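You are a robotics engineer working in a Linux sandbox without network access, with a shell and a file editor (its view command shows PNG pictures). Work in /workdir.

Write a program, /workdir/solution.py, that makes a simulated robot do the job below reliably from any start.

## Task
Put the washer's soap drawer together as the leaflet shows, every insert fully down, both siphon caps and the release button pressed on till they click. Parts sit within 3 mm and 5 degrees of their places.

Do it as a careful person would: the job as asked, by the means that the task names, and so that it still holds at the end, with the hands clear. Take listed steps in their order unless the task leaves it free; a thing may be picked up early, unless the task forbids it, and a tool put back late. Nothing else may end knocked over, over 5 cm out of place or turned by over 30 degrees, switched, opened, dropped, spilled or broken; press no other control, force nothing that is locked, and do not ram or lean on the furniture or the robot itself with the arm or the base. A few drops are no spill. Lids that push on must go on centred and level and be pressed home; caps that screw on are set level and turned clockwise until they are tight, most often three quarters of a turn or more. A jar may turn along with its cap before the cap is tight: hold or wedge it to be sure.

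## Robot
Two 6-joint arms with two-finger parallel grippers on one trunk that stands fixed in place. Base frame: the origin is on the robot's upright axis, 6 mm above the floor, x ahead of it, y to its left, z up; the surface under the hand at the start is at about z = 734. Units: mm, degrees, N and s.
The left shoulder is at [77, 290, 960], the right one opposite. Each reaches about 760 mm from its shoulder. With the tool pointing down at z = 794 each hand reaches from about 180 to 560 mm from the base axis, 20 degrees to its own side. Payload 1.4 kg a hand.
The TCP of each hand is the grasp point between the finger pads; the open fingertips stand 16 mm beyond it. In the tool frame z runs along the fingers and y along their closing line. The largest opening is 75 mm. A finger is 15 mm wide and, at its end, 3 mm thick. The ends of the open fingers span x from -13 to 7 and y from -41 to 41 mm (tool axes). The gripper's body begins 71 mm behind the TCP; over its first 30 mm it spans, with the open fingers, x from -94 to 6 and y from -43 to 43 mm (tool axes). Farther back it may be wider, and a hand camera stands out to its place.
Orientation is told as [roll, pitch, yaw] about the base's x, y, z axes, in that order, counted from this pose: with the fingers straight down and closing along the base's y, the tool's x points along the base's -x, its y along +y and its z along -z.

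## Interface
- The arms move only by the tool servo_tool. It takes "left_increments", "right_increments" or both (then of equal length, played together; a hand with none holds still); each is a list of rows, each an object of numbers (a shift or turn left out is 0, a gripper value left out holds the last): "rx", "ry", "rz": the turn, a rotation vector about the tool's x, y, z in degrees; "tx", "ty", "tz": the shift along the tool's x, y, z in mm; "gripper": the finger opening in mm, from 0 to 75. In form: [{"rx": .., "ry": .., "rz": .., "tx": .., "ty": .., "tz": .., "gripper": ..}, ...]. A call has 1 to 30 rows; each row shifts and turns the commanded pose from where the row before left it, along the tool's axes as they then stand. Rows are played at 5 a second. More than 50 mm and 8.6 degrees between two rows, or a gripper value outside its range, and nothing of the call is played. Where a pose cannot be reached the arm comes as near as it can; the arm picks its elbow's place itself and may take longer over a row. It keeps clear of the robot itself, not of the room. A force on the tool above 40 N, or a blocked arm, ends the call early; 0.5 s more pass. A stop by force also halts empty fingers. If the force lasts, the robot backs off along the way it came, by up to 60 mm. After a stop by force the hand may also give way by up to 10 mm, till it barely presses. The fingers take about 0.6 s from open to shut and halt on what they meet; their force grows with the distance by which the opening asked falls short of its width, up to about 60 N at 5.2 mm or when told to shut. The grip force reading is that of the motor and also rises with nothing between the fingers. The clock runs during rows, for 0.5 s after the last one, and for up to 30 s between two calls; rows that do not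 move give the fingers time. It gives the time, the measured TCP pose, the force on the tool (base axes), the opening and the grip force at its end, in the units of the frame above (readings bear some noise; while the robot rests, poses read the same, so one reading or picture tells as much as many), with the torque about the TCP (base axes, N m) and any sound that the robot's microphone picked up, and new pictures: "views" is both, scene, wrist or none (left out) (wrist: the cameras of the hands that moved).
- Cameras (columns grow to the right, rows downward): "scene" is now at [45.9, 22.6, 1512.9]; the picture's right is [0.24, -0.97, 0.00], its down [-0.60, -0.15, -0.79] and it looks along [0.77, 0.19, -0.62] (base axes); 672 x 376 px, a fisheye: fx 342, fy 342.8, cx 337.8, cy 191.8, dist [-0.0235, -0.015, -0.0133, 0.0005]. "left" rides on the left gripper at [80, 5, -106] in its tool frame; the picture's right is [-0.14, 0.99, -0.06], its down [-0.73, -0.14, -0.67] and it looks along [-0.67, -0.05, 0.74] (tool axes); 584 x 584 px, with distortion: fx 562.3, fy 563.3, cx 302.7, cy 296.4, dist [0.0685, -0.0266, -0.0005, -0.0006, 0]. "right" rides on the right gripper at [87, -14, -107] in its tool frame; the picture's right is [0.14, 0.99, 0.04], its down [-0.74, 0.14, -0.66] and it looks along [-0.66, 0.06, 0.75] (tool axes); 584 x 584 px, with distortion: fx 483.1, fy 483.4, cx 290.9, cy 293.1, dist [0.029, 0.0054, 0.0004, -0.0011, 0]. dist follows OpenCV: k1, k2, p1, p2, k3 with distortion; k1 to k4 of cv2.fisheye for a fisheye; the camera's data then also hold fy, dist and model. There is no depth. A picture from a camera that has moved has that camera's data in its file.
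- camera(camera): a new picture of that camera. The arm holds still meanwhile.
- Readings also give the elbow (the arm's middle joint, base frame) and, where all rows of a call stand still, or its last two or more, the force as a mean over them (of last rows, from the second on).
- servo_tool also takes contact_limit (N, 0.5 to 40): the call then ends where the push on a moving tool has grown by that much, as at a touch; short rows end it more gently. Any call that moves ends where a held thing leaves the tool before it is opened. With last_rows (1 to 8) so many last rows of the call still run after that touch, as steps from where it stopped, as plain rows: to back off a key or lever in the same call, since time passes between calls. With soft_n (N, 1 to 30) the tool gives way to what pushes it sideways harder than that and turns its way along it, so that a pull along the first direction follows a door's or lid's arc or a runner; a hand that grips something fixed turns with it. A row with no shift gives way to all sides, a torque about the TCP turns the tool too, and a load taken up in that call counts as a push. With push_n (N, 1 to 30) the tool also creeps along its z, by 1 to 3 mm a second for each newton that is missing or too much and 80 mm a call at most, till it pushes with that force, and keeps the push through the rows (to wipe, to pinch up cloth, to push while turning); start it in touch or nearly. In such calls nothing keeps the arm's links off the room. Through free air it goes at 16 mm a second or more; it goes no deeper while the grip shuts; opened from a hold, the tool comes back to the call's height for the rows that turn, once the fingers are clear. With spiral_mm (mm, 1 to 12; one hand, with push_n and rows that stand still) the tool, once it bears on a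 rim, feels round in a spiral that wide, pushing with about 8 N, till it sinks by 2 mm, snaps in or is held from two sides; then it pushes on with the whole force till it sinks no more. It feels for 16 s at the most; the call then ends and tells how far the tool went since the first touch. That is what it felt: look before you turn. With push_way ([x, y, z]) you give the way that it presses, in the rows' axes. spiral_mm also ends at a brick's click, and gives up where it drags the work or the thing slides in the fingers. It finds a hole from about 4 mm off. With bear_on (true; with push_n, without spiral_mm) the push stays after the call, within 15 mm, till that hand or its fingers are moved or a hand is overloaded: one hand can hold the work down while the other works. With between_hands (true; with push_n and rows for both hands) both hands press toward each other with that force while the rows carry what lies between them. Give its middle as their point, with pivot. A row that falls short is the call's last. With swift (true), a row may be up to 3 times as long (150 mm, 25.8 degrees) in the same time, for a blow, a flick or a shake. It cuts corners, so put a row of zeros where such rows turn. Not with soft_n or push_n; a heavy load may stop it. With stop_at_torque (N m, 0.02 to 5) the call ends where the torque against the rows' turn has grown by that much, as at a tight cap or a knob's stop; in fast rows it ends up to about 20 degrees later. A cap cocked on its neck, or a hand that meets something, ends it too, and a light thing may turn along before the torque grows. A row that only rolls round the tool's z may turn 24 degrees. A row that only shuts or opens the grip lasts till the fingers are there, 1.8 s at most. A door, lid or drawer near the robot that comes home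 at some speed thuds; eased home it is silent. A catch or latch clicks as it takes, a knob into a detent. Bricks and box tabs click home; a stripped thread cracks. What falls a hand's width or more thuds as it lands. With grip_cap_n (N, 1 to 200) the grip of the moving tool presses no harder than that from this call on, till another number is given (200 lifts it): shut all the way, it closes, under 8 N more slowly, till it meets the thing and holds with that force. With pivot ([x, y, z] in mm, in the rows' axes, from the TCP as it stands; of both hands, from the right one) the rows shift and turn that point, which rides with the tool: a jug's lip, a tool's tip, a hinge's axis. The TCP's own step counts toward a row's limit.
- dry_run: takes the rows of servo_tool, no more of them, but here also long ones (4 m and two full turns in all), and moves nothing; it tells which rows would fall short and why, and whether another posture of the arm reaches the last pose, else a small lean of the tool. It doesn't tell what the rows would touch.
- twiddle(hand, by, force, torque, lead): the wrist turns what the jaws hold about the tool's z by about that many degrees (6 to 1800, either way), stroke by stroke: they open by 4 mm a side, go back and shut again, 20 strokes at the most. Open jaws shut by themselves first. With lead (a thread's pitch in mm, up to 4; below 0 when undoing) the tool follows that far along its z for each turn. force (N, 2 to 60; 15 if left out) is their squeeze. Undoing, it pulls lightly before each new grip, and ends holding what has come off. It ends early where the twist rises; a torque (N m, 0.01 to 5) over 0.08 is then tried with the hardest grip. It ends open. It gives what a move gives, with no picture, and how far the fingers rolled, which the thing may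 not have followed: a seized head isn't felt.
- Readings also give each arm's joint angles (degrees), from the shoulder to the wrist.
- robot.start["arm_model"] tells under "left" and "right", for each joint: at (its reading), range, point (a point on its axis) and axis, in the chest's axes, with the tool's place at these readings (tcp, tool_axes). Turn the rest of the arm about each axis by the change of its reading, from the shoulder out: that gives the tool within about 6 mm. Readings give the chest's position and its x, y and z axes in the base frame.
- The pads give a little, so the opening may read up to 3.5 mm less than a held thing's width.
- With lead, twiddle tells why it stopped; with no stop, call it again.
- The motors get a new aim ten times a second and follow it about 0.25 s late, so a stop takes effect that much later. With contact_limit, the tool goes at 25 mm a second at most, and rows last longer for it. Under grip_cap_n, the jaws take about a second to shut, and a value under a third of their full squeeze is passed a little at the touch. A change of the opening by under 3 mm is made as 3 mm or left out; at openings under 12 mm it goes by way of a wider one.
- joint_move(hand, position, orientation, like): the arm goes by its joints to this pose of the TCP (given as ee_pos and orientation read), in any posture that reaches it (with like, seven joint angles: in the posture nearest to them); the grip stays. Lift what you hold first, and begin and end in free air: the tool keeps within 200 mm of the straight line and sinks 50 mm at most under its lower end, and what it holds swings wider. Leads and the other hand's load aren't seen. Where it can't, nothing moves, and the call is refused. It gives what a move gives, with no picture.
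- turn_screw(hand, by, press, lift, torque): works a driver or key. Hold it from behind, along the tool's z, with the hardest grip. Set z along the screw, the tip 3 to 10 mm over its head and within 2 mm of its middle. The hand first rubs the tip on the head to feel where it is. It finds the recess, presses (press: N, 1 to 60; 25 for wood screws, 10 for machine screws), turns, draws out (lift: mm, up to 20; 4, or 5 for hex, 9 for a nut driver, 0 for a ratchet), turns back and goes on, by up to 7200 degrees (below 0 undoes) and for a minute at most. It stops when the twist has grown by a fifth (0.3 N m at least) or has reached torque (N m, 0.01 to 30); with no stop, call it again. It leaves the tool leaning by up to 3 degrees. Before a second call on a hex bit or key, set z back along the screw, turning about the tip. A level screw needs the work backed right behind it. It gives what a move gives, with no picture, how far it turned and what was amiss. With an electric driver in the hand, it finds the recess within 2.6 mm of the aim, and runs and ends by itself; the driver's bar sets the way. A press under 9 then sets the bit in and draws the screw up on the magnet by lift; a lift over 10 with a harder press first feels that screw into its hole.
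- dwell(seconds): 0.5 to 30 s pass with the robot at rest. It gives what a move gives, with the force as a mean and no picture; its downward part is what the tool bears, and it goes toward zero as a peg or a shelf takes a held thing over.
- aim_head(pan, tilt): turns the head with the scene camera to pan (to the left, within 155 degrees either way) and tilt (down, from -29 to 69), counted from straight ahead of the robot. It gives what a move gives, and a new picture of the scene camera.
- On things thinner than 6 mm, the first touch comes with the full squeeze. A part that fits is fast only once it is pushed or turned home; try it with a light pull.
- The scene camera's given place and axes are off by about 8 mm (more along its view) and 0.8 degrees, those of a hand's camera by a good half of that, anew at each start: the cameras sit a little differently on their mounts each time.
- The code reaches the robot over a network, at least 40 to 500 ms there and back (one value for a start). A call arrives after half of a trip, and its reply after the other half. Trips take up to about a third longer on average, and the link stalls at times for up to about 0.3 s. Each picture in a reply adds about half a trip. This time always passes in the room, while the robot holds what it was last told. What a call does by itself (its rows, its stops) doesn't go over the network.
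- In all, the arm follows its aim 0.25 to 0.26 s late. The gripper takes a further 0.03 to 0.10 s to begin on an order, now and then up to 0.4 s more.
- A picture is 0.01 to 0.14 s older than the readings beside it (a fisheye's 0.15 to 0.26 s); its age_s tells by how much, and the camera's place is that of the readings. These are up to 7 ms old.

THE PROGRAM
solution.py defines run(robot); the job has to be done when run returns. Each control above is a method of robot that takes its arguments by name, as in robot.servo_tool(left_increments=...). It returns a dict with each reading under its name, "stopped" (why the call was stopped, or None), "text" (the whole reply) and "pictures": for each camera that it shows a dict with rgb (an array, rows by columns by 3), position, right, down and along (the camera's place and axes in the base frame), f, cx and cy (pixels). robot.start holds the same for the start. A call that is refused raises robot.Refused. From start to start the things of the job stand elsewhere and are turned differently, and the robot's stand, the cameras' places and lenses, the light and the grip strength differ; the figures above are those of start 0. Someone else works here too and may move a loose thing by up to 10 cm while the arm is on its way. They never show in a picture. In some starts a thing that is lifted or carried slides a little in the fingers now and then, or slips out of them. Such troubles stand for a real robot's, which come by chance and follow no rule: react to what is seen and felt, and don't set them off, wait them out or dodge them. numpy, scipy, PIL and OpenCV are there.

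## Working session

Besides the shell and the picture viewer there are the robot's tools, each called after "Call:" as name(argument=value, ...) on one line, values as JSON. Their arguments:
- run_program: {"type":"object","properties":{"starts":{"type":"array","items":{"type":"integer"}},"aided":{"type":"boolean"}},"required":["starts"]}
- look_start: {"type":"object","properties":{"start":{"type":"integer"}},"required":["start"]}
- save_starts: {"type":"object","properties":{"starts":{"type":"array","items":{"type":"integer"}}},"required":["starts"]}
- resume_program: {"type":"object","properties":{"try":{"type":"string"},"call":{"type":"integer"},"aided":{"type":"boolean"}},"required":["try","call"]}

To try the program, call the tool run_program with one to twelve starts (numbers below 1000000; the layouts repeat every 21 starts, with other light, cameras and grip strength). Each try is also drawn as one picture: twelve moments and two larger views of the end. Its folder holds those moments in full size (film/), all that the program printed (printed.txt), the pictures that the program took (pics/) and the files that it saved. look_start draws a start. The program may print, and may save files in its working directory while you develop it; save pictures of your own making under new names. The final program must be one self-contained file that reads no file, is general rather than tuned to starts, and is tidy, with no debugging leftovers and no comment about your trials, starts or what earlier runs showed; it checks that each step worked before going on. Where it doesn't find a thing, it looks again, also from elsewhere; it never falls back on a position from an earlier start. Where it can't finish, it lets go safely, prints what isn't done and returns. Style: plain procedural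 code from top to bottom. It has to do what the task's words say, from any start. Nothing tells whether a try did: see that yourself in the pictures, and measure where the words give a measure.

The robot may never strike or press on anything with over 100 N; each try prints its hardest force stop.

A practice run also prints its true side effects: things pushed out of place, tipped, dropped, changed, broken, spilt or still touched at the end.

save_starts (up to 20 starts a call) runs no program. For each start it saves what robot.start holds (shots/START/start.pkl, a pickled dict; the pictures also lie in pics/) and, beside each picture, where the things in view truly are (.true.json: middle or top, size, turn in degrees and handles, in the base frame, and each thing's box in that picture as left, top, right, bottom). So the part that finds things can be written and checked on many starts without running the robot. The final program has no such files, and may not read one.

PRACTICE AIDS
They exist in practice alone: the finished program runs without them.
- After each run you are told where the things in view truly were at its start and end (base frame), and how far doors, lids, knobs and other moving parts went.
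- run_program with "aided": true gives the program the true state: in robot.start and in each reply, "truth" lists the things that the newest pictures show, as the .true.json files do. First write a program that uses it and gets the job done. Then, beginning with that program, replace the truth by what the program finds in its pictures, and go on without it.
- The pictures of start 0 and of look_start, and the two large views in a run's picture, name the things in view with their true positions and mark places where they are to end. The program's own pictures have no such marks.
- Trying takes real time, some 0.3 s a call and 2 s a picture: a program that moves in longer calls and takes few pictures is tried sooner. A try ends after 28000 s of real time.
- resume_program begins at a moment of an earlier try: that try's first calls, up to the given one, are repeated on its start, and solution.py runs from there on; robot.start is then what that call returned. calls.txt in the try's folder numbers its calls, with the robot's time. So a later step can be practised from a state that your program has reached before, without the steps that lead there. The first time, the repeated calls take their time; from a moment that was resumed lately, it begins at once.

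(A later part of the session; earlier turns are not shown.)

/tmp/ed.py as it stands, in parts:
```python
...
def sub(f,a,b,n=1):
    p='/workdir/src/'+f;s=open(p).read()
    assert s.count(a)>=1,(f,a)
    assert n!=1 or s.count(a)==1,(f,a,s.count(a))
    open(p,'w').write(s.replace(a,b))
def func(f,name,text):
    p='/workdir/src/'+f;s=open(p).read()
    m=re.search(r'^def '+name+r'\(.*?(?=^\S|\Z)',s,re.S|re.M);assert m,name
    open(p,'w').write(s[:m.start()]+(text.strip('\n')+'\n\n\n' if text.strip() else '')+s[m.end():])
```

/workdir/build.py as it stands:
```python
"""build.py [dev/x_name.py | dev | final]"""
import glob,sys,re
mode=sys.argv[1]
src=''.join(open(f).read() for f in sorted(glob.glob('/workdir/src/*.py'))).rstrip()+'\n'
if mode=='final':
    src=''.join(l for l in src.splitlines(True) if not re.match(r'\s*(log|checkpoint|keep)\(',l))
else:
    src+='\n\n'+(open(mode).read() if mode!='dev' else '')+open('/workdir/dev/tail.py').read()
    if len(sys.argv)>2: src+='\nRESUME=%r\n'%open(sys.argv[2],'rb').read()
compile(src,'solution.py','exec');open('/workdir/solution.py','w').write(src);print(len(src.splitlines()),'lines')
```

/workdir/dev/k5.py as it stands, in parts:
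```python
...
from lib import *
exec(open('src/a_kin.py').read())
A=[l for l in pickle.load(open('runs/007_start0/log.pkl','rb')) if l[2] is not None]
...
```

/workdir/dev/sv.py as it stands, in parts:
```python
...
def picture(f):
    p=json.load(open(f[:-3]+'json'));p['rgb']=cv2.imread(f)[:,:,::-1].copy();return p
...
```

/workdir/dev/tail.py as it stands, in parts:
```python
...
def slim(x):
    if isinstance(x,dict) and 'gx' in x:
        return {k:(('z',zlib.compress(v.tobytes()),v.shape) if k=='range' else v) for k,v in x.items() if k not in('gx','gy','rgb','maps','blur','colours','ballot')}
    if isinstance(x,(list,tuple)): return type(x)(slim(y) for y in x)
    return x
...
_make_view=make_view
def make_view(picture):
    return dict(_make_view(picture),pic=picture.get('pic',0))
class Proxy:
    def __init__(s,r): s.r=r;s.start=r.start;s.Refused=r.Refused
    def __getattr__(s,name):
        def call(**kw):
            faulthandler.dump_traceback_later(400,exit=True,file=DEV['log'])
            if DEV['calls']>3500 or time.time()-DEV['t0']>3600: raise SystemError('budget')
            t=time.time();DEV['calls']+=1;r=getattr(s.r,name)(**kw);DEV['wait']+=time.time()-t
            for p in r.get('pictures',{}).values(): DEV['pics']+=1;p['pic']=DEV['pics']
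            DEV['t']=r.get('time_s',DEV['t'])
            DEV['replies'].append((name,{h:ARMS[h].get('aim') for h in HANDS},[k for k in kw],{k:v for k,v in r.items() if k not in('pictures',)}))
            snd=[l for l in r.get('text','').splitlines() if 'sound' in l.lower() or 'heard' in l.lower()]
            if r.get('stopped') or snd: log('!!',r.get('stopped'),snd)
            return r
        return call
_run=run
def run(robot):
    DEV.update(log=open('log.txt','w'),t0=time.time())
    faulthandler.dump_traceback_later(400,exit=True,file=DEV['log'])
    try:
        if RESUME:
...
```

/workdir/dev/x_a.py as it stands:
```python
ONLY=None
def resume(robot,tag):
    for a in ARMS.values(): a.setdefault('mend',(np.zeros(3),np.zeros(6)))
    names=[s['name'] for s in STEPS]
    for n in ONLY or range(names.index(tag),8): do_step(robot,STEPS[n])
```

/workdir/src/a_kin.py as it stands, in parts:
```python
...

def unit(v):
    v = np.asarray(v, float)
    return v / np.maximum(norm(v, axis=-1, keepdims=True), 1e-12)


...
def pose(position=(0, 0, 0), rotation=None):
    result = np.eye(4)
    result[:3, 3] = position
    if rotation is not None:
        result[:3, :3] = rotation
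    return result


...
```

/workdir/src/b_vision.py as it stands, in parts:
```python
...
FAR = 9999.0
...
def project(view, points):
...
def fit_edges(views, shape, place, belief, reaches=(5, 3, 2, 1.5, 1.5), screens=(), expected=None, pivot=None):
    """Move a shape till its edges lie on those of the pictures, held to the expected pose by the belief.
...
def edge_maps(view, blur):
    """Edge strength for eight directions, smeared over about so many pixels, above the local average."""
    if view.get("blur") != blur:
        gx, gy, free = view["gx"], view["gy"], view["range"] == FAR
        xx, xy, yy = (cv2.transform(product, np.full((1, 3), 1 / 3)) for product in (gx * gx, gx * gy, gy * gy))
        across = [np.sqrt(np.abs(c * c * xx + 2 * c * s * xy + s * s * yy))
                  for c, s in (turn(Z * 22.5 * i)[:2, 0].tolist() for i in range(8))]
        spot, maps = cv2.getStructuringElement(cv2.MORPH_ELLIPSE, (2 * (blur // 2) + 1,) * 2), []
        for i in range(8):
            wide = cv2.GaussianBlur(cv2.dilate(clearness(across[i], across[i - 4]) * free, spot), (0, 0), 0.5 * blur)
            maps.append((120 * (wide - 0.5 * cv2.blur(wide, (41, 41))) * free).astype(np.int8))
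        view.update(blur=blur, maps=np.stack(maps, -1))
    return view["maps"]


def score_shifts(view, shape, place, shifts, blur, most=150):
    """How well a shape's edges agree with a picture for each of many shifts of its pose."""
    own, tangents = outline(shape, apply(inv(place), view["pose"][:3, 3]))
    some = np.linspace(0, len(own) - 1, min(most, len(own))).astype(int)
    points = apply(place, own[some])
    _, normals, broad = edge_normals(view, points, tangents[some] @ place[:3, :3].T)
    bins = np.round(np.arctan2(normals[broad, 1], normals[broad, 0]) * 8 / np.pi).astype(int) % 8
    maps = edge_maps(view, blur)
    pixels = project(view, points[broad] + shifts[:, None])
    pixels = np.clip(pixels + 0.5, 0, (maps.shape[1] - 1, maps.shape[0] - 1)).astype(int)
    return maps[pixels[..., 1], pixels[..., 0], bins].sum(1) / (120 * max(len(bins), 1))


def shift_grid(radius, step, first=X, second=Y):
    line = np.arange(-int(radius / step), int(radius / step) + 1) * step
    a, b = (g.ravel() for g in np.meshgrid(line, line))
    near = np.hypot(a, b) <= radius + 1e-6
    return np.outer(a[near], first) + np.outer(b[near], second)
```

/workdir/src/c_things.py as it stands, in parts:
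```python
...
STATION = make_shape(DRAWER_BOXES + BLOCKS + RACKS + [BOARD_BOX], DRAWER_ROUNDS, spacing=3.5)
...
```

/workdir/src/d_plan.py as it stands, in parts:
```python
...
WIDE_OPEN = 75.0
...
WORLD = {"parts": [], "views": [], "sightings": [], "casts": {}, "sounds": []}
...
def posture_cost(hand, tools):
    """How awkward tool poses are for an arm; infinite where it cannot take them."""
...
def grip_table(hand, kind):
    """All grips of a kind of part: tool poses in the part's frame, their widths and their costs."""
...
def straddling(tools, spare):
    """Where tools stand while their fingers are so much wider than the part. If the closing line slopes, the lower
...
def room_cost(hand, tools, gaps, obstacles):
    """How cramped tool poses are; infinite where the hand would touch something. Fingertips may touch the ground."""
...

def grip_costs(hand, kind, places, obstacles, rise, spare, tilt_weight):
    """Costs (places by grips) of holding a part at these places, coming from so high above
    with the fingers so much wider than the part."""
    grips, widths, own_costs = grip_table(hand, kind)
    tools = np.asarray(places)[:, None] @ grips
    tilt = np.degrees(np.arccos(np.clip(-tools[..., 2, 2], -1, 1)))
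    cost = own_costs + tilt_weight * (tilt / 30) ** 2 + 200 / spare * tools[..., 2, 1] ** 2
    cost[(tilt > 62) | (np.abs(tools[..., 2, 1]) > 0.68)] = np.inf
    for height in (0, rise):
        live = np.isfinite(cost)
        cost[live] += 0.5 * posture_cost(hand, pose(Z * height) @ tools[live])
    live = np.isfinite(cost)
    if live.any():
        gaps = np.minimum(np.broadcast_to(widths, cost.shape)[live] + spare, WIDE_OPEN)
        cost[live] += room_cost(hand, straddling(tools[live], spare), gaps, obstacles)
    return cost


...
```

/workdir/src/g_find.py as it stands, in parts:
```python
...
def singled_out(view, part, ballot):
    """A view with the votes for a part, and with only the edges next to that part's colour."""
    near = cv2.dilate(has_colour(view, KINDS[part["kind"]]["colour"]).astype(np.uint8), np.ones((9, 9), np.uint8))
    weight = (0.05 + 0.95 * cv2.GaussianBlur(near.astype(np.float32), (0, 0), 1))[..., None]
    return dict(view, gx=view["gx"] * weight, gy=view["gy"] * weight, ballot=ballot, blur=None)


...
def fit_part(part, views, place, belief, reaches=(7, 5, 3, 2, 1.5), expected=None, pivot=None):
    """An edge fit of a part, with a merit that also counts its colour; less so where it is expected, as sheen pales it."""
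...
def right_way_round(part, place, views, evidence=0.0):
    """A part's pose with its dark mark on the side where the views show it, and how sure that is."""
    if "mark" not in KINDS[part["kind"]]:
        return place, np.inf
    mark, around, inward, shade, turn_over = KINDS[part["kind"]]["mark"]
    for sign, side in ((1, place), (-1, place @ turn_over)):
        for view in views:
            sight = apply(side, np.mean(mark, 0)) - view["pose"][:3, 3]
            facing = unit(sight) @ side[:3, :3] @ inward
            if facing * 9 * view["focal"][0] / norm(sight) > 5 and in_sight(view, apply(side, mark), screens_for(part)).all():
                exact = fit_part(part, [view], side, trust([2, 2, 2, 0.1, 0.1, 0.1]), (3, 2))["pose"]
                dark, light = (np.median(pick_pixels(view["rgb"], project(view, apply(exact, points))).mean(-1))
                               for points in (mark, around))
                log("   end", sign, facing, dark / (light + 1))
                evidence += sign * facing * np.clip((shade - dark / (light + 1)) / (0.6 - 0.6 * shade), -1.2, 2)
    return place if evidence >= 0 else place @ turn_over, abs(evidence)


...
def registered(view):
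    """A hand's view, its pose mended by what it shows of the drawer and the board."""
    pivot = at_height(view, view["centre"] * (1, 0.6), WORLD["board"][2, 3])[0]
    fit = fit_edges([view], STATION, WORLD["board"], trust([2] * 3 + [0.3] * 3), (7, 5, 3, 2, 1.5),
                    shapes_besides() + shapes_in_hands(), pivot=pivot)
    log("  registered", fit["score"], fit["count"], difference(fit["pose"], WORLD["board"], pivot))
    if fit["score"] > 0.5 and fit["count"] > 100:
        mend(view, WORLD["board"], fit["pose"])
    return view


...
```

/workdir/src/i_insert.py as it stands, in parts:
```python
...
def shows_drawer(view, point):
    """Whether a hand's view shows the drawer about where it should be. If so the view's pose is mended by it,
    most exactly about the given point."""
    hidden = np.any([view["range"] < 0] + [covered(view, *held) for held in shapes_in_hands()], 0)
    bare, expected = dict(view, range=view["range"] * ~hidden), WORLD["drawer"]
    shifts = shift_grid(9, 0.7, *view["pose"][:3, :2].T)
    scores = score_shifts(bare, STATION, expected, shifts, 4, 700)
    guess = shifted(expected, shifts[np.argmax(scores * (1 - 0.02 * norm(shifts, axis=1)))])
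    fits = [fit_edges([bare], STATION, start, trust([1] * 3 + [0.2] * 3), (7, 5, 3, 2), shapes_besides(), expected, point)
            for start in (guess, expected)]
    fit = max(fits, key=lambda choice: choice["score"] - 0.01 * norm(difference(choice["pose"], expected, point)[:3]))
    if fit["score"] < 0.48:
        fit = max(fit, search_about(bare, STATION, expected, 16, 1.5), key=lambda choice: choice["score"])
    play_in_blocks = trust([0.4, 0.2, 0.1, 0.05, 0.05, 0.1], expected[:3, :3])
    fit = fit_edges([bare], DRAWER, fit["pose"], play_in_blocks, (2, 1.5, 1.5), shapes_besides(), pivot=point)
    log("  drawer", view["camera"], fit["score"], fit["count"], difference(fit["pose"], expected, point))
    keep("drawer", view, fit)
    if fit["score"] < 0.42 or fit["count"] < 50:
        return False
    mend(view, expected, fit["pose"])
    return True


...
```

```bash
cd /workdir && cat src/f_look.py
```

```text
# ---------------------------------------------------------------------------
# Looking, and learning the arms' and cameras' errors from the drawer
# ---------------------------------------------------------------------------
GAZE = unit((-0.48, 0, 0.88))


def finger_edges(gap):
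    """The sharp edges of both fingers as a shape in the tool frame."""
    shape = {"boxes": np.zeros((0, 6)), "rounds": np.zeros((0, 5)), "insets": np.zeros(3)}
    lines = [(np.add(ends, (0, gap / 2, 0)) * (1, side, 1), count) for side in (1, -1) for *ends, count in (
        ((-8.1, 0, 15), (-46.6, 1.98, -30), 40), ((6, 3.23, 15), (6, 6.95, -6), 14), ((6, 0, 16), (-3, 0, 16), 6),
        ((6, 8.34, -12), (6, 20.05, -40), 20), ((6, -0.44, 15), (6, 2.79, -40), 20))]
    shape["points"] = np.vstack([np.linspace(*ends, count + 2)[1:-1] for ends, count in lines])
    shape["tangents"] = np.vstack([np.tile(unit(ends[1] - ends[0]), (count, 1)) for ends, count in lines])
    return shape


def hand_blocks(gap):
    """Eight-cornered blocks that make up the fingers and the body of a hand, in its tool frame."""
    levels = np.r_[np.arange(16, -40, -4), -48, -68]
    backs = np.interp(-levels, (-16, 33, 48), (-7.5, -50, -95))
    thicknesses = np.interp(-levels, (-16, 6, 20, 48), (3.2, 7, 13, 27))
    slices = np.array([[(x, gap / 2 + y, z) for x in (back, 6) for y in (0, thickness)]
                       for z, back, thickness in zip(levels, backs, thicknesses)])
    finger = np.concatenate([slices[:-1], slices[1:]], 1)
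    return np.vstack([finger, finger * (1, -1, 1), [[(x, y, z) for x in (-95, -12) for y in (-52, 52) for z in (-54, -95)]]])


def mask_arms(view, own=None):
    """Note where the arms hide the scene in a view."""
    cube = np.array([(x, y, z) for x in (-1, 1) for y in (-1, 1) for z in (-1, 1)])
    blocks = []
    for hand in HANDS:
        blocks += list(apply(tool_now(hand), hand_blocks(ARMS[hand]["gap"])))
        if hand != own:
            blocks += [ball[:3] + cube * ball[3] for ball in balls_at(hand, ARMS[hand]["q"]) if ball[3] > 20]
    local = apply(inv(view["pose"]), blocks)
    nearest = norm(local, axis=-1).min(1)
    hidden = np.full(view["range"].shape, FAR, np.float32)
    for index in np.argsort(-nearest):
        if local[index, :, 2].min() > 10:
            cv2.fillConvexPoly(hidden, cv2.convexHull(project(view, blocks[index]).astype(np.int32)), nearest[index])
    view["range"] = np.minimum(view["range"], cv2.erode(hidden, np.ones((7, 7), np.uint8)))


def hand_view(robot, hand):
    view = make_view(robot.camera(camera=hand)["pictures"][hand])
    view.update(camera=hand, q=ARMS[hand]["q"], gap=ARMS[hand]["gap"], pose=tool_now(hand) @ ARMS[hand]["mount"])
    mask_arms(view, hand)
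    return view


def view_joints(hand, target, azimuths, distance, elevation=58, lowest=95, avoid=None, screens=()):
    """Joint angles from which a hand's camera sees the target past the screens about as wished,
    and how far they miss the wish."""
    tools, costs = [], []
    for azimuth in range(0, 360, 15):
        askew = np.abs((azimuth - np.array(azimuths) + 180) % 360 - 180).min()
        for slope in range(26, 90, 8):
            rotation = turn(Z * azimuth) @ turn(Y * (slope - 61)) @ DOWN
            for away in distance + np.arange(0, 300, 25):
                tools.append(pose(target - rotation @ (ARMS[hand]["mount"][:3, 3] + GAZE * away), rotation))
                costs.append((askew / 25) ** 2 + ((slope - elevation) / 16) ** 2 + ((away - distance) / 70) ** 2)
    costs, eyes = np.array(costs) + posture_cost(hand, np.array(tools)), (tools @ ARMS[hand]["mount"])[:, :3, 3]
    for shape, place in screens:
        costs += sum(6 * blocked(shape, apply(inv(place), target), apply(inv(place), eyes), grow) for grow in (0, 5))
    for index in np.argsort(costs)[:np.isfinite(costs).sum()]:
        balls = arm_balls(hand, inverse(hand, tools[index]))
        if ((balls @ (0, 0, 1, -1)).min() > WORLD["board"][2, 3] + lowest
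                and (avoid is None or ball_gap(balls, avoid) > 62) and clearances(balls, obstacles_besides()).min() > 25):
            return joints_for(hand, tools[index]), costs[index]
    return None, np.inf


def look_at(robot, hand, target, azimuths, distance, elevation=58, lowest=95):
    travel(robot, hand, view_joints(hand, target, azimuths, distance, elevation, lowest)[0], WIDE_OPEN)
    return hand_view(robot, hand)


def search_about(view, shape, place, radius, roll):
    """Fit a shape whose pose is known within about the radius (mm) and the roll (degrees)."""
    right, down, along = view["pose"][:3, :3].T
    seen = apply(place, shape["points"])
    seen = seen[in_sight(view, seen)]
    pivot = seen.mean(0) if len(seen) else place[:3, 3]
    pixel = norm(pivot - view["pose"][:3, 3]) / view["focal"][0]
    shifts, guesses = shift_grid(radius, 2.5 * pixel, right, down), [(9.0, place)]
    for angle in np.linspace(-roll, roll, 2 * int(roll / 1.5) + 1):
        for depth in np.arange(-int(radius / 16), int(radius / 16) + 1) * 8:
            guess = nudged(place, np.r_[along * depth, along * angle], pivot)
            scores = score_shifts(view, shape, guess, shifts, 4, 300)
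            guesses.append((scores.max(), shifted(guess, shifts[scores.argmax()])))
    guesses.sort(key=lambda guess: -guess[0])
    belief = trust([radius / 2] * 3 + [max(roll / 2, 0.7)] * 3)
    starts, fits = [guess for _, guess in guesses[:5]], []
    for reaches in ((7, 6, 4, 3, 2, 1.5), (10, 9, 8, 7, 6, 5, 4, 3, 2, 1.5), (8, 7, 6, 5, 4, 3, 2, 1.5)):
        fits += [fit_edges([view], shape, start, belief, reaches, shapes_besides(), place, pivot) for start in starts]
        fits.sort(key=lambda fit: -fit["score"])
        starts = [fits[0]["pose"]]
    return fits[0]


def find_station(view):
    """The drawer on its board in a view of the head: the best fit over all places and turns within reach."""
    shifts, guesses = shift_grid(330, 9), []
    for yaw in range(-126, -50, 4):
        guess = pose((470, -40, 750), turn(Z * yaw))
        scores = score_shifts(view, STATION, guess, shifts, 5, 260)
        guesses.append((scores.max(), shifted(guess, shifts[scores.argmax()])))
    guesses.sort(key=lambda guess: -guess[0])
    fits = [fit_edges([view], STATION, guess, trust([20, 20, 15, 1, 1, 5]), (5, 4, 3, 2, 2, 1.5)) for _, guess in guesses[:6]]
    return max(fits, key=lambda fit: fit["score"])


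def find_leaflet(view):
    shifts, guesses = shift_grid(220, 5), []
    for yaw in range(-30, 31, 3):
        guess = WORLD["board"] @ pose((80, 230, -BOARD_THICKNESS), turn(Z * yaw) @ turn(X * -LEAFLET_LEAN))
        scores = score_shifts(view, LEAFLET, guess, shifts, 4)
        guesses.append((scores.max(), shifted(guess, shifts[scores.argmax()])))
    guesses.sort(key=lambda guess: -guess[0])
    fits = [fit_edges([view], LEAFLET, guess, trust([10, 10, 0.5, 1, 4, 3])) for _, guess in guesses[:4]]
    return max(fits, key=lambda fit: fit["score"])


def fit_fingers(hand, views):
    """Find the camera's true place on the hand from the fingers in its pictures."""
    arm, shape = ARMS[hand], finger_edges(views[0]["gap"])
    views = [dict(view, pose=arm["given mount"], blur=None, range=np.full_like(view["range"], FAR)) for view in views]
    right, down, along = arm["given mount"][:3, :3].T
    shifts = np.vstack([shift_grid(15, 0.6, right, down) + along * depth for depth in np.arange(-14, 15, 2)])
    scores = sum(score_shifts(view, shape, np.eye(4), shifts, 3, 70) for view in views[:2])
    fit = fit_edges(views, shape, pose(shifts[scores.argmax()]), trust(ERROR_SPREADS[12:18]), expected=np.eye(4))
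    if fit["score"] > 0.5:
        arm["fingers"] = {"mount": inv(fit["pose"]) @ arm["given mount"], "pivot": fit["pivot"],
                          "weights": root_information(fit, [0.2] * 3 + [0.2] * 3)}
        arm["mount"] = arm["fingers"]["mount"]


def root_information(fit, floor):
    """Weights for the misses of a fitted pose, which is never better than the floor (mm and degrees)."""
    spread = inv(fit["information"] + 1e-4 * np.eye(6)) + np.diag(np.square(floor))
    return np.linalg.cholesky(inv((spread + spread.T) / 2)).T


def mount_with(hand, errors):
    given = ARMS[hand]["given mount"]
    return nudged(given, errors[12:18], given[:3, 3])


def calibration_misses(values, hand):
    """Weighted misses of what a hand's camera saw, for the drawer's place (four values) and the arm's errors."""
    drawer, errors = pose(values[:3], turn(Z * values[3])), values[4:]
    mount, misses = mount_with(hand, errors), [errors / ERROR_SPREADS]
    if "fingers" in ARMS[hand]:
        seen = ARMS[hand]["fingers"]
        misses.append(seen["weights"] @ difference(mount, seen["mount"], seen["pivot"]))
    for seen in WORLD["sightings"]:
        if seen["hand"] == hand:
            place = model_tool(hand, seen["q"], errors, seen["torques"]) @ mount @ seen["drawer"]
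            misses.append(seen["weights"] @ difference(place, drawer, seen["pivot"]))
    return np.concatenate(misses)


def calibrate():
    """Find the drawer's true pose and both arms' errors from all sightings so far."""
    values = np.concatenate([WORLD["station"]] + [ARMS[hand]["errors"] for hand in HANDS])
    own = {"left": np.arange(28), "right": np.r_[:4, 28:52]}
    for _ in range(2):
        information, pull = np.zeros((52, 52)), np.zeros(52)
        information[:4, :4] = np.diag(1 / np.square([12, 12, 12, 1.0]))
        pull[:4] = information[:4, :4] @ (WORLD["station by head"] - values[:4])
        for hand, some in own.items():
            misses = calibration_misses(values[some], hand)
            slopes = np.array([calibration_misses(values[some] + step, hand) - misses for step in np.eye(28) * 0.01]) / 0.01
            information[np.ix_(some, some)] += slopes @ slopes.T
            pull[some] -= slopes @ misses
        values = values + np.linalg.solve(information, pull)
    drawer = pose(values[:3], turn(Z * values[3]))
    WORLD.update(station=values[:4], leaflet=drawer @ inv(WORLD["board"]) @ WORLD["leaflet"], board=drawer, drawer=drawer)
    for hand, some in own.items():
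        errors = values[some[4:]]
        sag = errors[6:12] * weight_torques(hand, np.array([0, 50, 65, 55, 0, 0]))
        ARMS[hand].update(errors=errors, offsets=errors[:6] - sag, mount=mount_with(hand, errors))


def head_view(robot):
    """A view of the head, for which the arms must be parked, and the board's pose as it has it."""
    for pan in (-8, 15, -30):
        view = dict(make_view(robot.aim_head(pan=pan, tilt=54)["pictures"]["scene"]), camera="scene")
        mask_arms(view)
        fit = find_station(view)
        if fit["score"] > 0.35:
            return view, fit["pose"]
    raise Trouble("the drawer is not to be seen")


def azimuth_of(direction):
    return float(np.degrees(np.arctan2(direction[1], direction[0])))


def get_bearings(robot):
    """Park the arms and find the drawer and the leaflet with the head."""
    note_readings(robot.start)
    for hand in HANDS:
        view = dict(make_view(robot.start["pictures"][hand]), gap=ARMS[hand]["gap"])
        mount = inv(read_pose(robot.start, hand)) @ view["pose"]
        ARMS[hand].update({"given mount": mount}, mount=mount, errors=np.zeros(24), offsets=np.zeros(6),
                          leads=FIRST_LEADS.copy(), held=None, mend=(np.zeros(3), np.zeros(6)))
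        fit_fingers(hand, [view])
        jump(robot, hand, forward(hand, parked(hand)))
    view, board = head_view(robot)
    station = np.r_[board[:3, 3], azimuth_of(board[:3, 0])]
    WORLD.update({"station by head": station}, station=station, board=board, drawer=board)
    WORLD.update(leaflet=find_leaflet(view)["pose"], views=[dict(view, board=inv(view["pose"]) @ board)])
    calibrate()


def overview(robot):
    """Park the arms and look with the head. If the board has moved, all on it has moved along."""
    for hand in HANDS:
        travel(robot, hand, parked(hand))
    view, board = head_view(robot)
    change = np.r_[board[:3, 3], azimuth_of(board[:3, 0])] - WORLD["station by head"]
    log("overview", change)
    if norm(change[:2]) > 4 or abs(change[3]) > 1:
        move = nudged(np.eye(4), np.r_[change[:2], 0, 0, 0, change[3]], WORLD["board"][:3, 3])
        for part in others_than(None):
            if ground_height(part["pose"][:3, 3]) > WORLD["board"][2, 3] - 1:
                part["pose"] = move @ part["pose"]
        WORLD.update({"station by head": WORLD["station by head"] + change},
                     board=move @ WORLD["board"], drawer=move @ WORLD["drawer"])
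    return dict(view, pose=WORLD["board"] @ inv(board) @ view["pose"])


# Views over the whole board: hand, target in the drawer's frame, azimuth, distance, elevation.
TOUR = [("right", (10, 0), 20, 360, 55), ("right", (0, 30), 90, 300, 55), ("right", (0, 100), 50, 330, 75),
        ("right", (50, 10), -40, 270, 62), ("right", (260, 100), -20, 360, 60), ("right", (270, -60), -30, 360, 65),
        ("right", (220, 0), 100, 360, 45),
        ("left", (-30, 0), -30, 360, 55), ("left", (-60, 20), -95, 290, 62), ("left", (-210, 30), -85, 360, 50),
        ("left", (-250, 50), -10, 360, 58), ("left", (-260, 30), 75, 340, 55)]


def survey(robot):
    """Look over the board with both hands, and calibrate them on the way."""
    for hand in HANDS:
        views = []
        for _, target, azimuth, distance, elevation in (stop for stop in TOUR if stop[0] == hand):
            known = sum(seen["hand"] == hand for seen in WORLD["sightings"])
            view = look_at(robot, hand, apply(WORLD["board"], (*target, 25)), [azimuth], distance, elevation, 95 if known else 130)
            fit = search_about(view, STATION, WORLD["board"], *((60, 9), (24, 3), (12, 1.5))[min(known, 2)])
            views.append(view)
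            log("tour", hand, target, round(fit["score"], 2), fit["count"], difference(fit["pose"], WORLD["board"], fit["pivot"]))
            if fit["score"] > 0.5 and fit["count"] > 120:
                WORLD["sightings"].append({"hand": hand, "q": view["q"], "torques": weight_torques(hand, view["q"]),
                                           "drawer": inv(view["pose"]) @ fit["pose"], "pivot": fit["pivot"],
                                           "weights": root_information(fit, [0.7] * 3 + [0.15] * 3)})
                calibrate()
        if sum(seen["hand"] == hand for seen in WORLD["sightings"]) < 2:
            raise Trouble(f"the {hand} hand's camera does not find the drawer")
        fit_fingers(hand, views)
        WORLD["views"] += views
        travel(robot, hand, parked(hand))
    calibrate()
    for view in WORLD["views"]:
        hand = view["camera"]
        view["pose"] = true_tool(hand, view["q"]) @ ARMS[hand]["mount"] if hand in HANDS else WORLD["board"] @ inv(view["board"])
```

```bash
cd /workdir && python build.py final && (nohup bash -c 'for i in $(seq 1 700); do ps -eo pid,rss,cputimes,cmd --no-headers | awk -v t=$i "\$2>30000{print t,\$1,int(\$2/1000),\$3}"; sleep 2; done' > /tmp/mem.txt 2>&1 &) ; free -m; cat /sys/fs/cgroup/memory.max
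```

```text
2110 lines
               total        used        free      shared  buff/cache   available
Mem:            3984         333        3675          13         198        3650
Swap:              0           0           0
cat: /sys/fs/cgroup/memory.max: No such file or directory
```

Call:
run_program(starts=[1009,1010,1011,1013,1014,1015])

```text
start 1009: the program ran to its end; ended at 1310 s after 835 calls; force stops 0; side effects: none; picture: runs/029_start1009/film.png
truly, at the start (base frame, mm): grey divider middle [454.0, 224.0, 785.0], turned 97.0 degrees; green liquid gate middle [558.0, 236.0, 785.0], turned 97.0 degrees; yellow strainer middle [426.0, -277.0, 779.0], turned 109.0 degrees; blue grille middle [627.0, -194.0, 765.0], turned 32.0 degrees; front panel middle [444.0, 279.0, 787.0], turned -46.0 degrees; blue siphon cap middle [658.0, 280.0, 749.0], turned -6.0 degrees; blue siphon cap middle [558.0, -153.0, 761.0], turned 157.0 degrees; orange release button middle [518.0, -164.0, 761.0], turned 38.0 degrees
truly, at the end (base frame, mm): grey divider middle [533.0, 12.0, 789.0], turned 97.0 degrees; green liquid gate middle [473.0, 29.0, 789.0], turned 97.0 degrees; yellow strainer middle [486.0, -80.0, 789.0], turned 97.0 degrees; blue grille middle [541.0, -44.0, 805.0], turned -83.0 degrees; front panel middle [490.0, 128.0, 788.0], turned -83.0 degrees; blue siphon cap middle [527.0, 69.0, 776.0], turned -178.0 degrees
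The soap drawer is put together.

start 1010: the program ran to its end; ended at 850 s after 502 calls; force stops 1, the hardest at 40 N; side effects: none; picture: runs/029_start1010/film.png
truly, at the start (base frame, mm): grey divider middle [557.0, 159.0, 786.0], turned 80.0 degrees; green liquid gate middle [447.0, 152.0, 786.0], turned 93.0 degrees; yellow strainer middle [428.0, -378.0, 786.0], turned 99.0 degrees; blue grille middle [633.0, -352.0, 767.0], turned 12.0 degrees; front panel middle [507.0, 271.0, 788.0], turned -65.0 degrees; blue siphon cap middle [566.0, 236.0, 763.0], turned 128.0 degrees; blue siphon cap middle [514.0, 104.0, 763.0], turned -147.0 degrees; orange release button middle [400.0, -313.0, 750.0], turned -117.0 degrees; soap drawer middle [485.0, -57.0, 779.0], turned -87.0 degrees; drawer work board middle [525.0, -43.0, 756.0], turned -87.0 degrees
truly, at the end (base frame, mm): grey divider middle [514.0, -43.0, 790.0], turned 94.0 degrees; green liquid gate middle [454.0, -22.0, 790.0], turned 94.0 degrees; yellow strainer middle [461.0, -132.0, 790.0], turned 94.0 degrees; blue grille middle [517.0, -99.0, 807.0], turned 94.0 degrees; front panel middle [476.0, 75.0, 789.0], turned -86.0 degrees; blue siphon cap middle [510.0, 15.0, 777.0], turned 173.0 degrees; orange release button middle [493.0, -173.0, 798.0], turned 163.0 degrees
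The soap drawer is put together.

start 1011: the program ran to its end; ended at 927 s after 553 calls; force stops 0; side effects: none; picture: runs/029_start1011/film.png
truly, at the start (base frame, mm): grey divider middle [416.0, 261.0, 773.0], turned 77.0 degrees; green liquid gate middle [516.0, 222.0, 773.0], turned 92.0 degrees; yellow strainer middle [468.0, -283.0, 773.0], turned -69.0 degrees; blue grille middle [554.0, -236.0, 754.0], turned -178.0 degrees; front panel middle [540.0, 338.0, 775.0], turned 43.0 degrees; blue siphon cap middle [620.0, -171.0, 750.0], turned -135.0 degrees; orange release button middle [398.0, -234.0, 749.0], turned 169.0 degrees
truly, at the end (base frame, mm): grey divider middle [482.0, 23.0, 777.0], turned 93.0 degrees; green liquid gate middle [423.0, 44.0, 777.0], turned 93.0 degrees; yellow strainer middle [429.0, -65.0, 777.0], turned -87.0 degrees; blue grille middle [486.0, -32.0, 794.0], turned -87.0 degrees; front panel middle [446.0, 142.0, 776.0], turned -87.0 degrees; blue siphon cap middle [479.0, 81.0, 764.0], turned -13.0 degrees
The soap drawer is put together.

start 1013: the program ran to its end; ended at 877 s after 515 calls; force stops 0; side effects: none; picture: runs/029_start1013/film.png
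truly, at the start (base frame, mm): grey divider middle [460.0, 130.0, 787.0], turned 84.0 degrees; green liquid gate middle [557.0, 160.0, 787.0], turned 95.0 degrees; yellow strainer middle [411.0, -398.0, 781.0], turned 18.0 degrees; blue grille middle [649.0, -397.0, 768.0], turned -136.0 degrees; front panel middle [555.0, 223.0, 789.0], turned -126.0 degrees; blue siphon cap middle [670.0, -306.0, 764.0], turned -100.0 degrees
truly, at the end (base frame, mm): grey divider middle [524.0, -64.0, 791.0], turned 95.0 degrees; green liquid gate middle [463.0, -44.0, 791.0], turned 95.0 degrees; yellow strainer middle [473.0, -153.0, 791.0], turned 94.0 degrees; blue grille middle [528.0, -119.0, 808.0], turned -85.0 degrees; front panel middle [484.0, 54.0, 790.0], turned -85.0 degrees; blue siphon cap middle [519.0, -6.0, 778.0], turned -137.0 degrees; orange release button middle [505.0, -194.0, 799.0], turned -25.0 degrees
The soap drawer is put together.

start 1014: the program ran to its end; ended at 1185 s after 553 calls; force stops 0; side effects: none; picture: runs/029_start1014/film.png
truly, at the start (base frame, mm): grey divider middle [448.0, 190.0, 777.0], turned 100.0 degrees; green liquid gate middle [547.0, 151.0, 777.0], turned 73.0 degrees; yellow strainer middle [489.0, -285.0, 777.0], turned 40.0 degrees; blue grille middle [583.0, -380.0, 757.0], turned -27.0 degrees; front panel middle [602.0, 282.0, 779.0], turned -19.0 degrees; blue siphon cap middle [414.0, 112.0, 754.0], turned -88.0 degrees; orange release button middle [446.0, -435.0, 741.0], turned 44.0 degrees
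truly, at the end (base frame, mm): grey divider middle [507.0, -48.0, 781.0], turned 91.0 degrees; green liquid gate middle [448.0, -24.0, 781.0], turned 91.0 degrees; yellow strainer middle [450.0, -133.0, 781.0], turned 91.0 degrees; blue grille middle [507.0, -103.0, 797.0], turned 91.0 degrees; front panel middle [475.0, 73.0, 780.0], turned -89.0 degrees; blue siphon cap middle [506.0, 11.0, 768.0], turned -101.0 degrees; orange release button middle [479.0, -176.0, 789.0], turned -27.0 degrees
The soap drawer is put together.

start 1015: the program ran to its end; ended at 941 s after 444 calls; force stops 0; side effects: none; picture: runs/029_start1015/film.png
truly, at the start (base frame, mm): green liquid gate middle [466.0, 88.0, 785.0], turned 88.0 degrees; yellow strainer middle [444.0, -522.0, 773.0], turned 137.0 degrees; blue grille middle [546.0, -421.0, 766.0], turned 177.0 degrees; front panel middle [447.0, 183.0, 787.0], turned 21.0 degrees; blue siphon cap middle [522.0, -324.0, 762.0], turned 169.0 degrees; orange release button middle [436.0, -451.0, 761.0], turned -101.0 degrees
truly, at the end (base frame, mm): grey divider middle [512.0, -134.0, 789.0], turned 88.0 degrees; green liquid gate middle [454.0, -107.0, 789.0], turned 88.0 degrees; yellow strainer middle [450.0, -217.0, 789.0], turned -92.0 degrees; blue grille middle [510.0, -190.0, 806.0], turned -92.0 degrees; front panel middle [487.0, -12.0, 788.0], turned -92.0 degrees; orange release button middle [478.0, -261.0, 797.0], turned -143.0 degrees; soap drawer middle [482.0, -144.0, 778.0], turned -92.0 degrees
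The soap drawer is put together.
```

```bash
cd /workdir; cp solution.py /workdir/final_029.py; awk '{if($3>m[$2]){m[$2]=$3;t[$2]=$1}; c[$2]=$4; l[$2]=$3} END{for(p in m) print p,m[p],t[p],l[p],c[p]}' /tmp/mem.txt; p=$(awk '$1==200{print $2}' /tmp/mem.txt | tail -1); awk -v p=$p '$2==p && $1%6==0{printf "%s ",$3}' /tmp/mem.txt; echo; ls runs/029_start1010; head -5 runs/029_start1010/calls.txt | cut -c1-250; grep -n -i "stop\|snap" runs/029_start1010/calls.txt | cut -c1-250 | head
```

```text
11083 443 89 243 135
11088 426 89 278 142
11096 343 95 254 121
11100 364 250 321 153
11129 402 59 291 143
11140 399 57 233 127
107 148 217 152 152 183 323 277 223 234 263 290 343 343 277 277 277 277 277 277 233 233 233 233 233 233 233 233 233 277 233 233 233 233 233 233 233 233 233 233 233 233 233 233 233 233 233 233 233 233 233 233 233 233 233 233 233 233 233 233 233 233 233 233 233 233 233 233 233 233 233 233 233 233 233 233 233 233 233 233 233 233 233 233 233 233 233 233 233 233 233 233 233 
calls.txt
film
film.png
pics
printed.txt
solution.py
1 1.2 s joint_move
2 3.0 s joint_move
3 4.2 s aim_head
4 13.4 s servo_tool
5 13.4 s camera
```

View /workdir/runs/029_start1009/film.png

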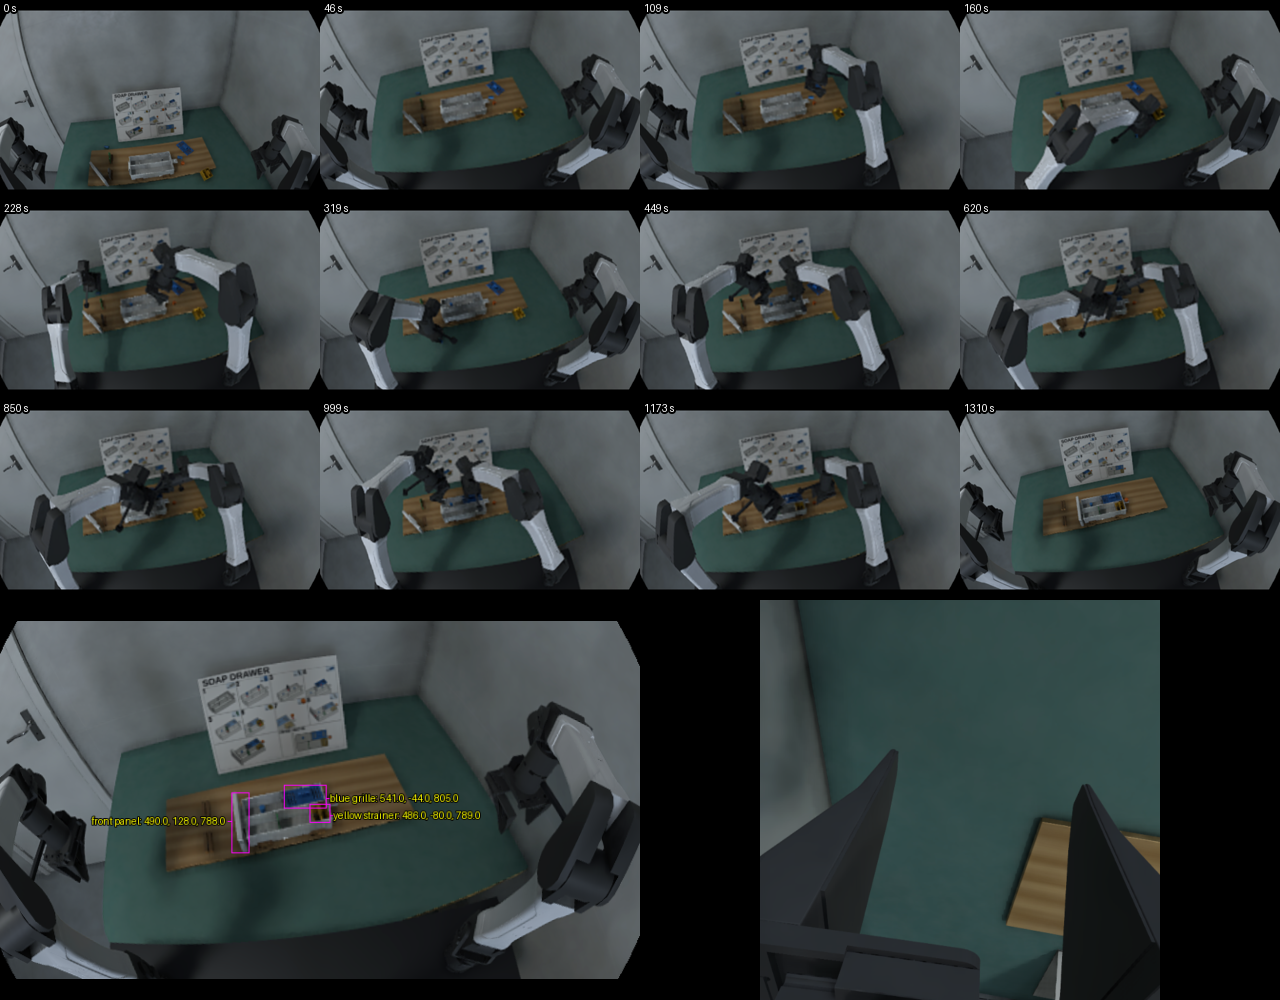

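```bash
cd /workdir && for d in runs/011_* runs/022_*; do echo "$d $(tail -1 $d/printed.txt | cut -c1-100)"; done; cat dev/sv.py | head -50
```

```text
runs/011_start105 calls 29 pics 13 sim 100 real 279 wait 127
runs/011_start107 calls 29 pics 13 sim 96 real 277 wait 48
runs/011_start108 calls 29 pics 13 sim 101 real 273 wait 50
runs/011_start110 
runs/011_start111 
runs/011_start113 
runs/011_start115 calls 29 pics 13 sim 96 real 272 wait 49
runs/011_start116 
runs/011_start120 calls 29 pics 13 sim 99 real 283 wait 52
runs/011_start122 calls 29 pics 13 sim 84 real 270 wait 47
runs/011_start124 calls 29 pics 13 sim 96 real 273 wait 50
runs/011_start125 
runs/022_start0 
runs/022_start1 calls 484 pics 109 sim 783 real 1046 wait 801
runs/022_start10 calls 476 pics 102 sim 998 real 1183 wait 931
runs/022_start11 calls 482 pics 102 sim 870 real 1050 wait 803
runs/022_start12 calls 546 pics 123 sim 1038 real 1235 wait 951
runs/022_start13 calls 590 pics 138 sim 1036 real 1373 wait 1034
runs/022_start2 calls 489 pics 106 sim 863 real 1131 wait 883
runs/022_start3 calls 447 pics 99 sim 833 real 1076 wait 823
"""offline replay of the survey (and the finder with F=1)"""
exec(open('/workdir/dev/load.py').read())
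def picture(f):
    p=json.load(open(f[:-3]+'json'));p['rgb']=cv2.imread(f)[:,:,::-1].copy();return p
class Fake:
    def camera(s,camera): return {'pictures':{camera:s.pic}}
    def aim_head(s,**k): return {'pictures':{'scene':picture(FILES[0])}}
def look_at(robot,hand,*a):
    r,f=QUEUE[hand].pop(0);note_readings(r);ARMS[hand]['q']=ARMS[hand]['q']+EXTRA[hand];robot.pic=picture(f);return hand_view(robot,hand)
def travel(*a): pass
def search_for(robot,part): print('   SEARCH',part['kind'])
def replay(run):
    global FILES,QUEUE,EXTRA
    EXTRA={h:np.random.randn(6)*(1,.7,.7,2.5,2.5,2.5)*float(os.environ.get('E',0)) for h in HANDS}
    load(run,0);FILES=picfiles(run);R=pickle.load(open(run+'/replies.pkl','rb'));QUEUE={h:[] for h in HANDS};n=0
    for i,r in enumerate(R):
        if r[0] in('camera','aim_head'):
            if r[0]=='camera' and n<13: QUEUE[FILES[n].split('_')[-1][:-4]].append((R[i-1][3],FILES[n]))
            n+=1
    for h in HANDS: ARMS[h].update(errors=np.zeros(24),offsets=np.zeros(6),mend=(np.zeros(3),np.zeros(6)),held=None,mount=ARMS[h]['fingers']['mount'] if 'fingers' in ARMS[h] else ARMS[h]['given mount'])
    note_readings(R[1][3]);robot=Fake();WORLD.update(parts=[],sightings=[],casts={})
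    view,board=head_view(robot);station=np.r_[board[:3,3],azimuth_of(board[:3,0])]
    WORLD.update({"station by head": station}, station=station, board=board, drawer=board)
    WORLD.update(leaflet=find_leaflet(view)["pose"], views=[dict(view, board=inv(view["pose"]) @ board)])
    calibrate();survey(robot);return robot
if __name__=='__main__':
    LOG=[];_log=log
    def log(*a):
        LOG.append(a)
        if os.environ.get('V'): _log(*a)
    for run in sys.argv[1:]:
        if not os.path.exists(run+'/replies.pkl'): continue
        LOG.clear();t=time.time()
        try: robot=replay(run)
        except Trouble as e: print(e);continue
        print(run[5:],' '.join('%.2f'%a[3] for a in LOG if a[0]=='tour'),'%.0fs'%(time.time()-t),ARMS['left']['offsets'],ARMS['right']['offsets'],flush=True)
        if os.environ.get('F'):
            LOG.clear();find_parts(robot);print('     ',' '.join('%s %.2f'%(a[1][:3],a[4]) for a in LOG if 'spot' in a[0]))
        elif os.environ.get('V'): montage([draw(v,[(STATION,WORLD['board'])]) for v in WORLD['views'][6:12]],3)
```

```bash
cd /workdir && cat > /tmp/e.py <<'EOF'
exec(open('/workdir/dev/ed.py').read())
func('b_vision.py','make_view','''
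def make_view(picture):
    """A picture with its lens, its pose and how far each pixel can see."""
    axes = np.array([picture["right"], picture["down"], picture["along"]], float).T
    return {"pose": pose(picture["position"], Rotation.from_matrix(axes).as_matrix()),
            "focal": np.array([picture["f"], picture.get("fy", picture["f"])]),
            "centre": np.array([picture["cx"], picture["cy"]]),
            "dist": np.array(picture.get("dist", np.zeros(5)), float),
            "fisheye": picture.get("model") == "fisheye",
            "raw": picture["rgb"],
            "rgb": (smoothed(picture["rgb"]) + 0.5).astype(np.uint8),
            "range": np.pad(np.full(np.subtract(picture["rgb"].shape[:2], 6), FAR, np.float32), 3)}


def edged(view, weight=1.0):
    """A view with the contrast gradients that finding edges needs."""
    smooth = smoothed(view["raw"])
    gain = weight / (cv2.GaussianBlur(smooth.mean(-1), (0, 0), 6)[..., None] + 15)
    return dict(view, gx=cv2.Sobel(smooth, -1, 1, 0, scale=1 / 8) * gain, gy=cv2.Sobel(smooth, -1, 0, 1, scale=1 / 8) * gain,
                blur=None)
''')
sub('b_vision.py','def make_view(','''def smoothed(rgb):
    return cv2.GaussianBlur(rgb.astype(np.float32), (0, 0), 0.9)


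def make_view(''')
sub('b_vision.py','view.get("blur") != blur','view["blur"] != blur')
sub('b_vision.py','''    maps = edge_maps(view, blur)
    pixels = project(view, points[broad] + shifts[:, None])
    pixels = np.clip(pixels + 0.5, 0, (maps.shape[1] - 1, maps.shape[0] - 1)).astype(int)
    return maps[pixels[..., 1], pixels[..., 0], bins].sum(1) / (120 * max(len(bins), 1))
''','''    maps, sums = edge_maps(view, blur), []
    for batch in batches(shifts, 200):
        pixels = project(view, points[broad] + batch[:, None])
        pixels = np.clip(pixels + 0.5, 0, (maps.shape[1] - 1, maps.shape[0] - 1)).astype(int)
        sums.append(maps[pixels[..., 1], pixels[..., 0], bins].sum(1))
    return np.concatenate(sums) / (120 * max(len(bins), 1))
''')
sub('a_kin.py','''def unit(v):''','''def batches(rows, size):
    """An array in pieces, which keeps the memory that a computation needs small."""
    return np.array_split(rows, len(rows) // size + 1)


def unit(v):''')
sub('g_find.py','''    return dict(view, gx=view["gx"] * weight, gy=view["gy"] * weight, ballot=ballot, blur=None)''','''    return dict(edged(view, weight), ballot=ballot)''')
sub('g_find.py','''fit_part(part, [view], side,''','''fit_part(part, [edged(view)], side,''')
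sub('g_find.py','''    fit = fit_edges([view], STATION, WORLD["board"],''','''    fit = fit_edges([edged(view)], STATION, WORLD["board"],''')
sub('f_look.py','''    right, down, along = view["pose"][:3, :3].T
    seen = apply''','''    view, (right, down, along) = edged(view), view["pose"][:3, :3].T
    seen = apply''')
sub('f_look.py','''    shifts, guesses = shift_grid(330, 9), []''','''    view, shifts, guesses = edged(view), shift_grid(330, 9), []''')
sub('f_look.py','''    shifts, guesses = shift_grid(220, 5), []''','''    view, shifts, guesses = edged(view), shift_grid(220, 5), []''')
sub('f_look.py','''[dict(view, pose=arm["given mount"], blur=None, range=''','''[dict(edged(view), pose=arm["given mount"], range=''')
sub('i_insert.py','''bare, expected = dict(view, range=''','''bare, expected = dict(edged(view), range=''')
func('d_plan.py','grip_costs','''
def grip_costs(hand, kind, places, obstacles, height, spare, tilt_weight):
    """Costs (places by grips) of holding a part at these places, coming from so high above
    with the fingers so much wider than the part."""
    (grips, widths, own_costs), costs = grip_table(hand, kind), []
    for batch in batches(places, 16):
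        tools = batch[:, None] @ grips
        tilt = np.degrees(np.arccos(np.clip(-tools[..., 2, 2], -1, 1)))
        cost = own_costs + tilt_weight * (tilt / 30) ** 2 + 200 / spare * tools[..., 2, 1] ** 2
        cost[(tilt > 62) | (np.abs(tools[..., 2, 1]) > 0.68)] = np.inf
        for above in (0, height):
            live = np.isfinite(cost)
            cost[live] += 0.5 * posture_cost(hand, pose(Z * above) @ tools[live])
        live = np.isfinite(cost)
        if live.any():
            gaps = np.minimum(np.broadcast_to(widths, cost.shape)[live] + spare, WIDE_OPEN)
            cost[live] += room_cost(hand, straddling(tools[live], spare), gaps, obstacles)
        costs.append(cost)
    return np.vstack(costs)
''')
EOF
python /tmp/e.py; sed -i "s/if isinstance(x,dict) and 'gx' in x:/if isinstance(x,dict) and 'raw' in x:/; s/if k not in('gx','gy','rgb'/if k not in('gx','gy','raw','rgb'/" dev/tail.py; grep -n "gx\|fit_edges\|score_shifts" dev/v.py; python dev/mem.py runs/028_start267
```

```text
start peak 116 now 91 anon 46 1.0s
head peak 127 now 125 anon 74 5.4s
survey peak 241 now 152 anon 101 41.8s
find peak 226 now 170 anon 118 52.9s
grille [ 687.2 -317.4  744.7]; strainer [ 441.1 -215.4  744.6]; gate [595.4 195.5 745.9]; panel [547.2 342.9 745.9]; divider [469.3 236.4 745.9]; cap [612.7  -8.5 753.6]; cap [ 690.6 -277.1  742.3]; button [ 513.2 -371.9  733.5]; 
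second siphon cap peak 171 now 171 anon 118 59.5s
second siphon cap peak 171 now 171 anon 118 64.1s
divider peak 171 now 171 anon 118 64.2s
grille peak 171 now 171 anon 118 65.0s
liquid gate peak 171 now 171 anon 118 65.1s
strainer peak 171 now 171 anon 118 65.2s
release button peak 171 now 171 anon 118 65.7s
front panel peak 171 now 171 anon 118 67.2s
```

```bash
cd /workdir && python build.py dev/x_a.py && sed -i 's/DEV\[.t0.\]>3600/DEV["t0"]>7000/' dev/tail.py && python build.py dev/x_a.py && (nohup bash -c 'for i in $(seq 1 1500); do ps -eo pid,rss,cputimes,cmd --no-headers | awk -v t=$i "\$2>30000{print t,\$1,int(\$2/1000),\$3}"; sleep 2; done' > /tmp/mem.txt 2>&1 &)
```

```text
2212 lines
2212 lines
```

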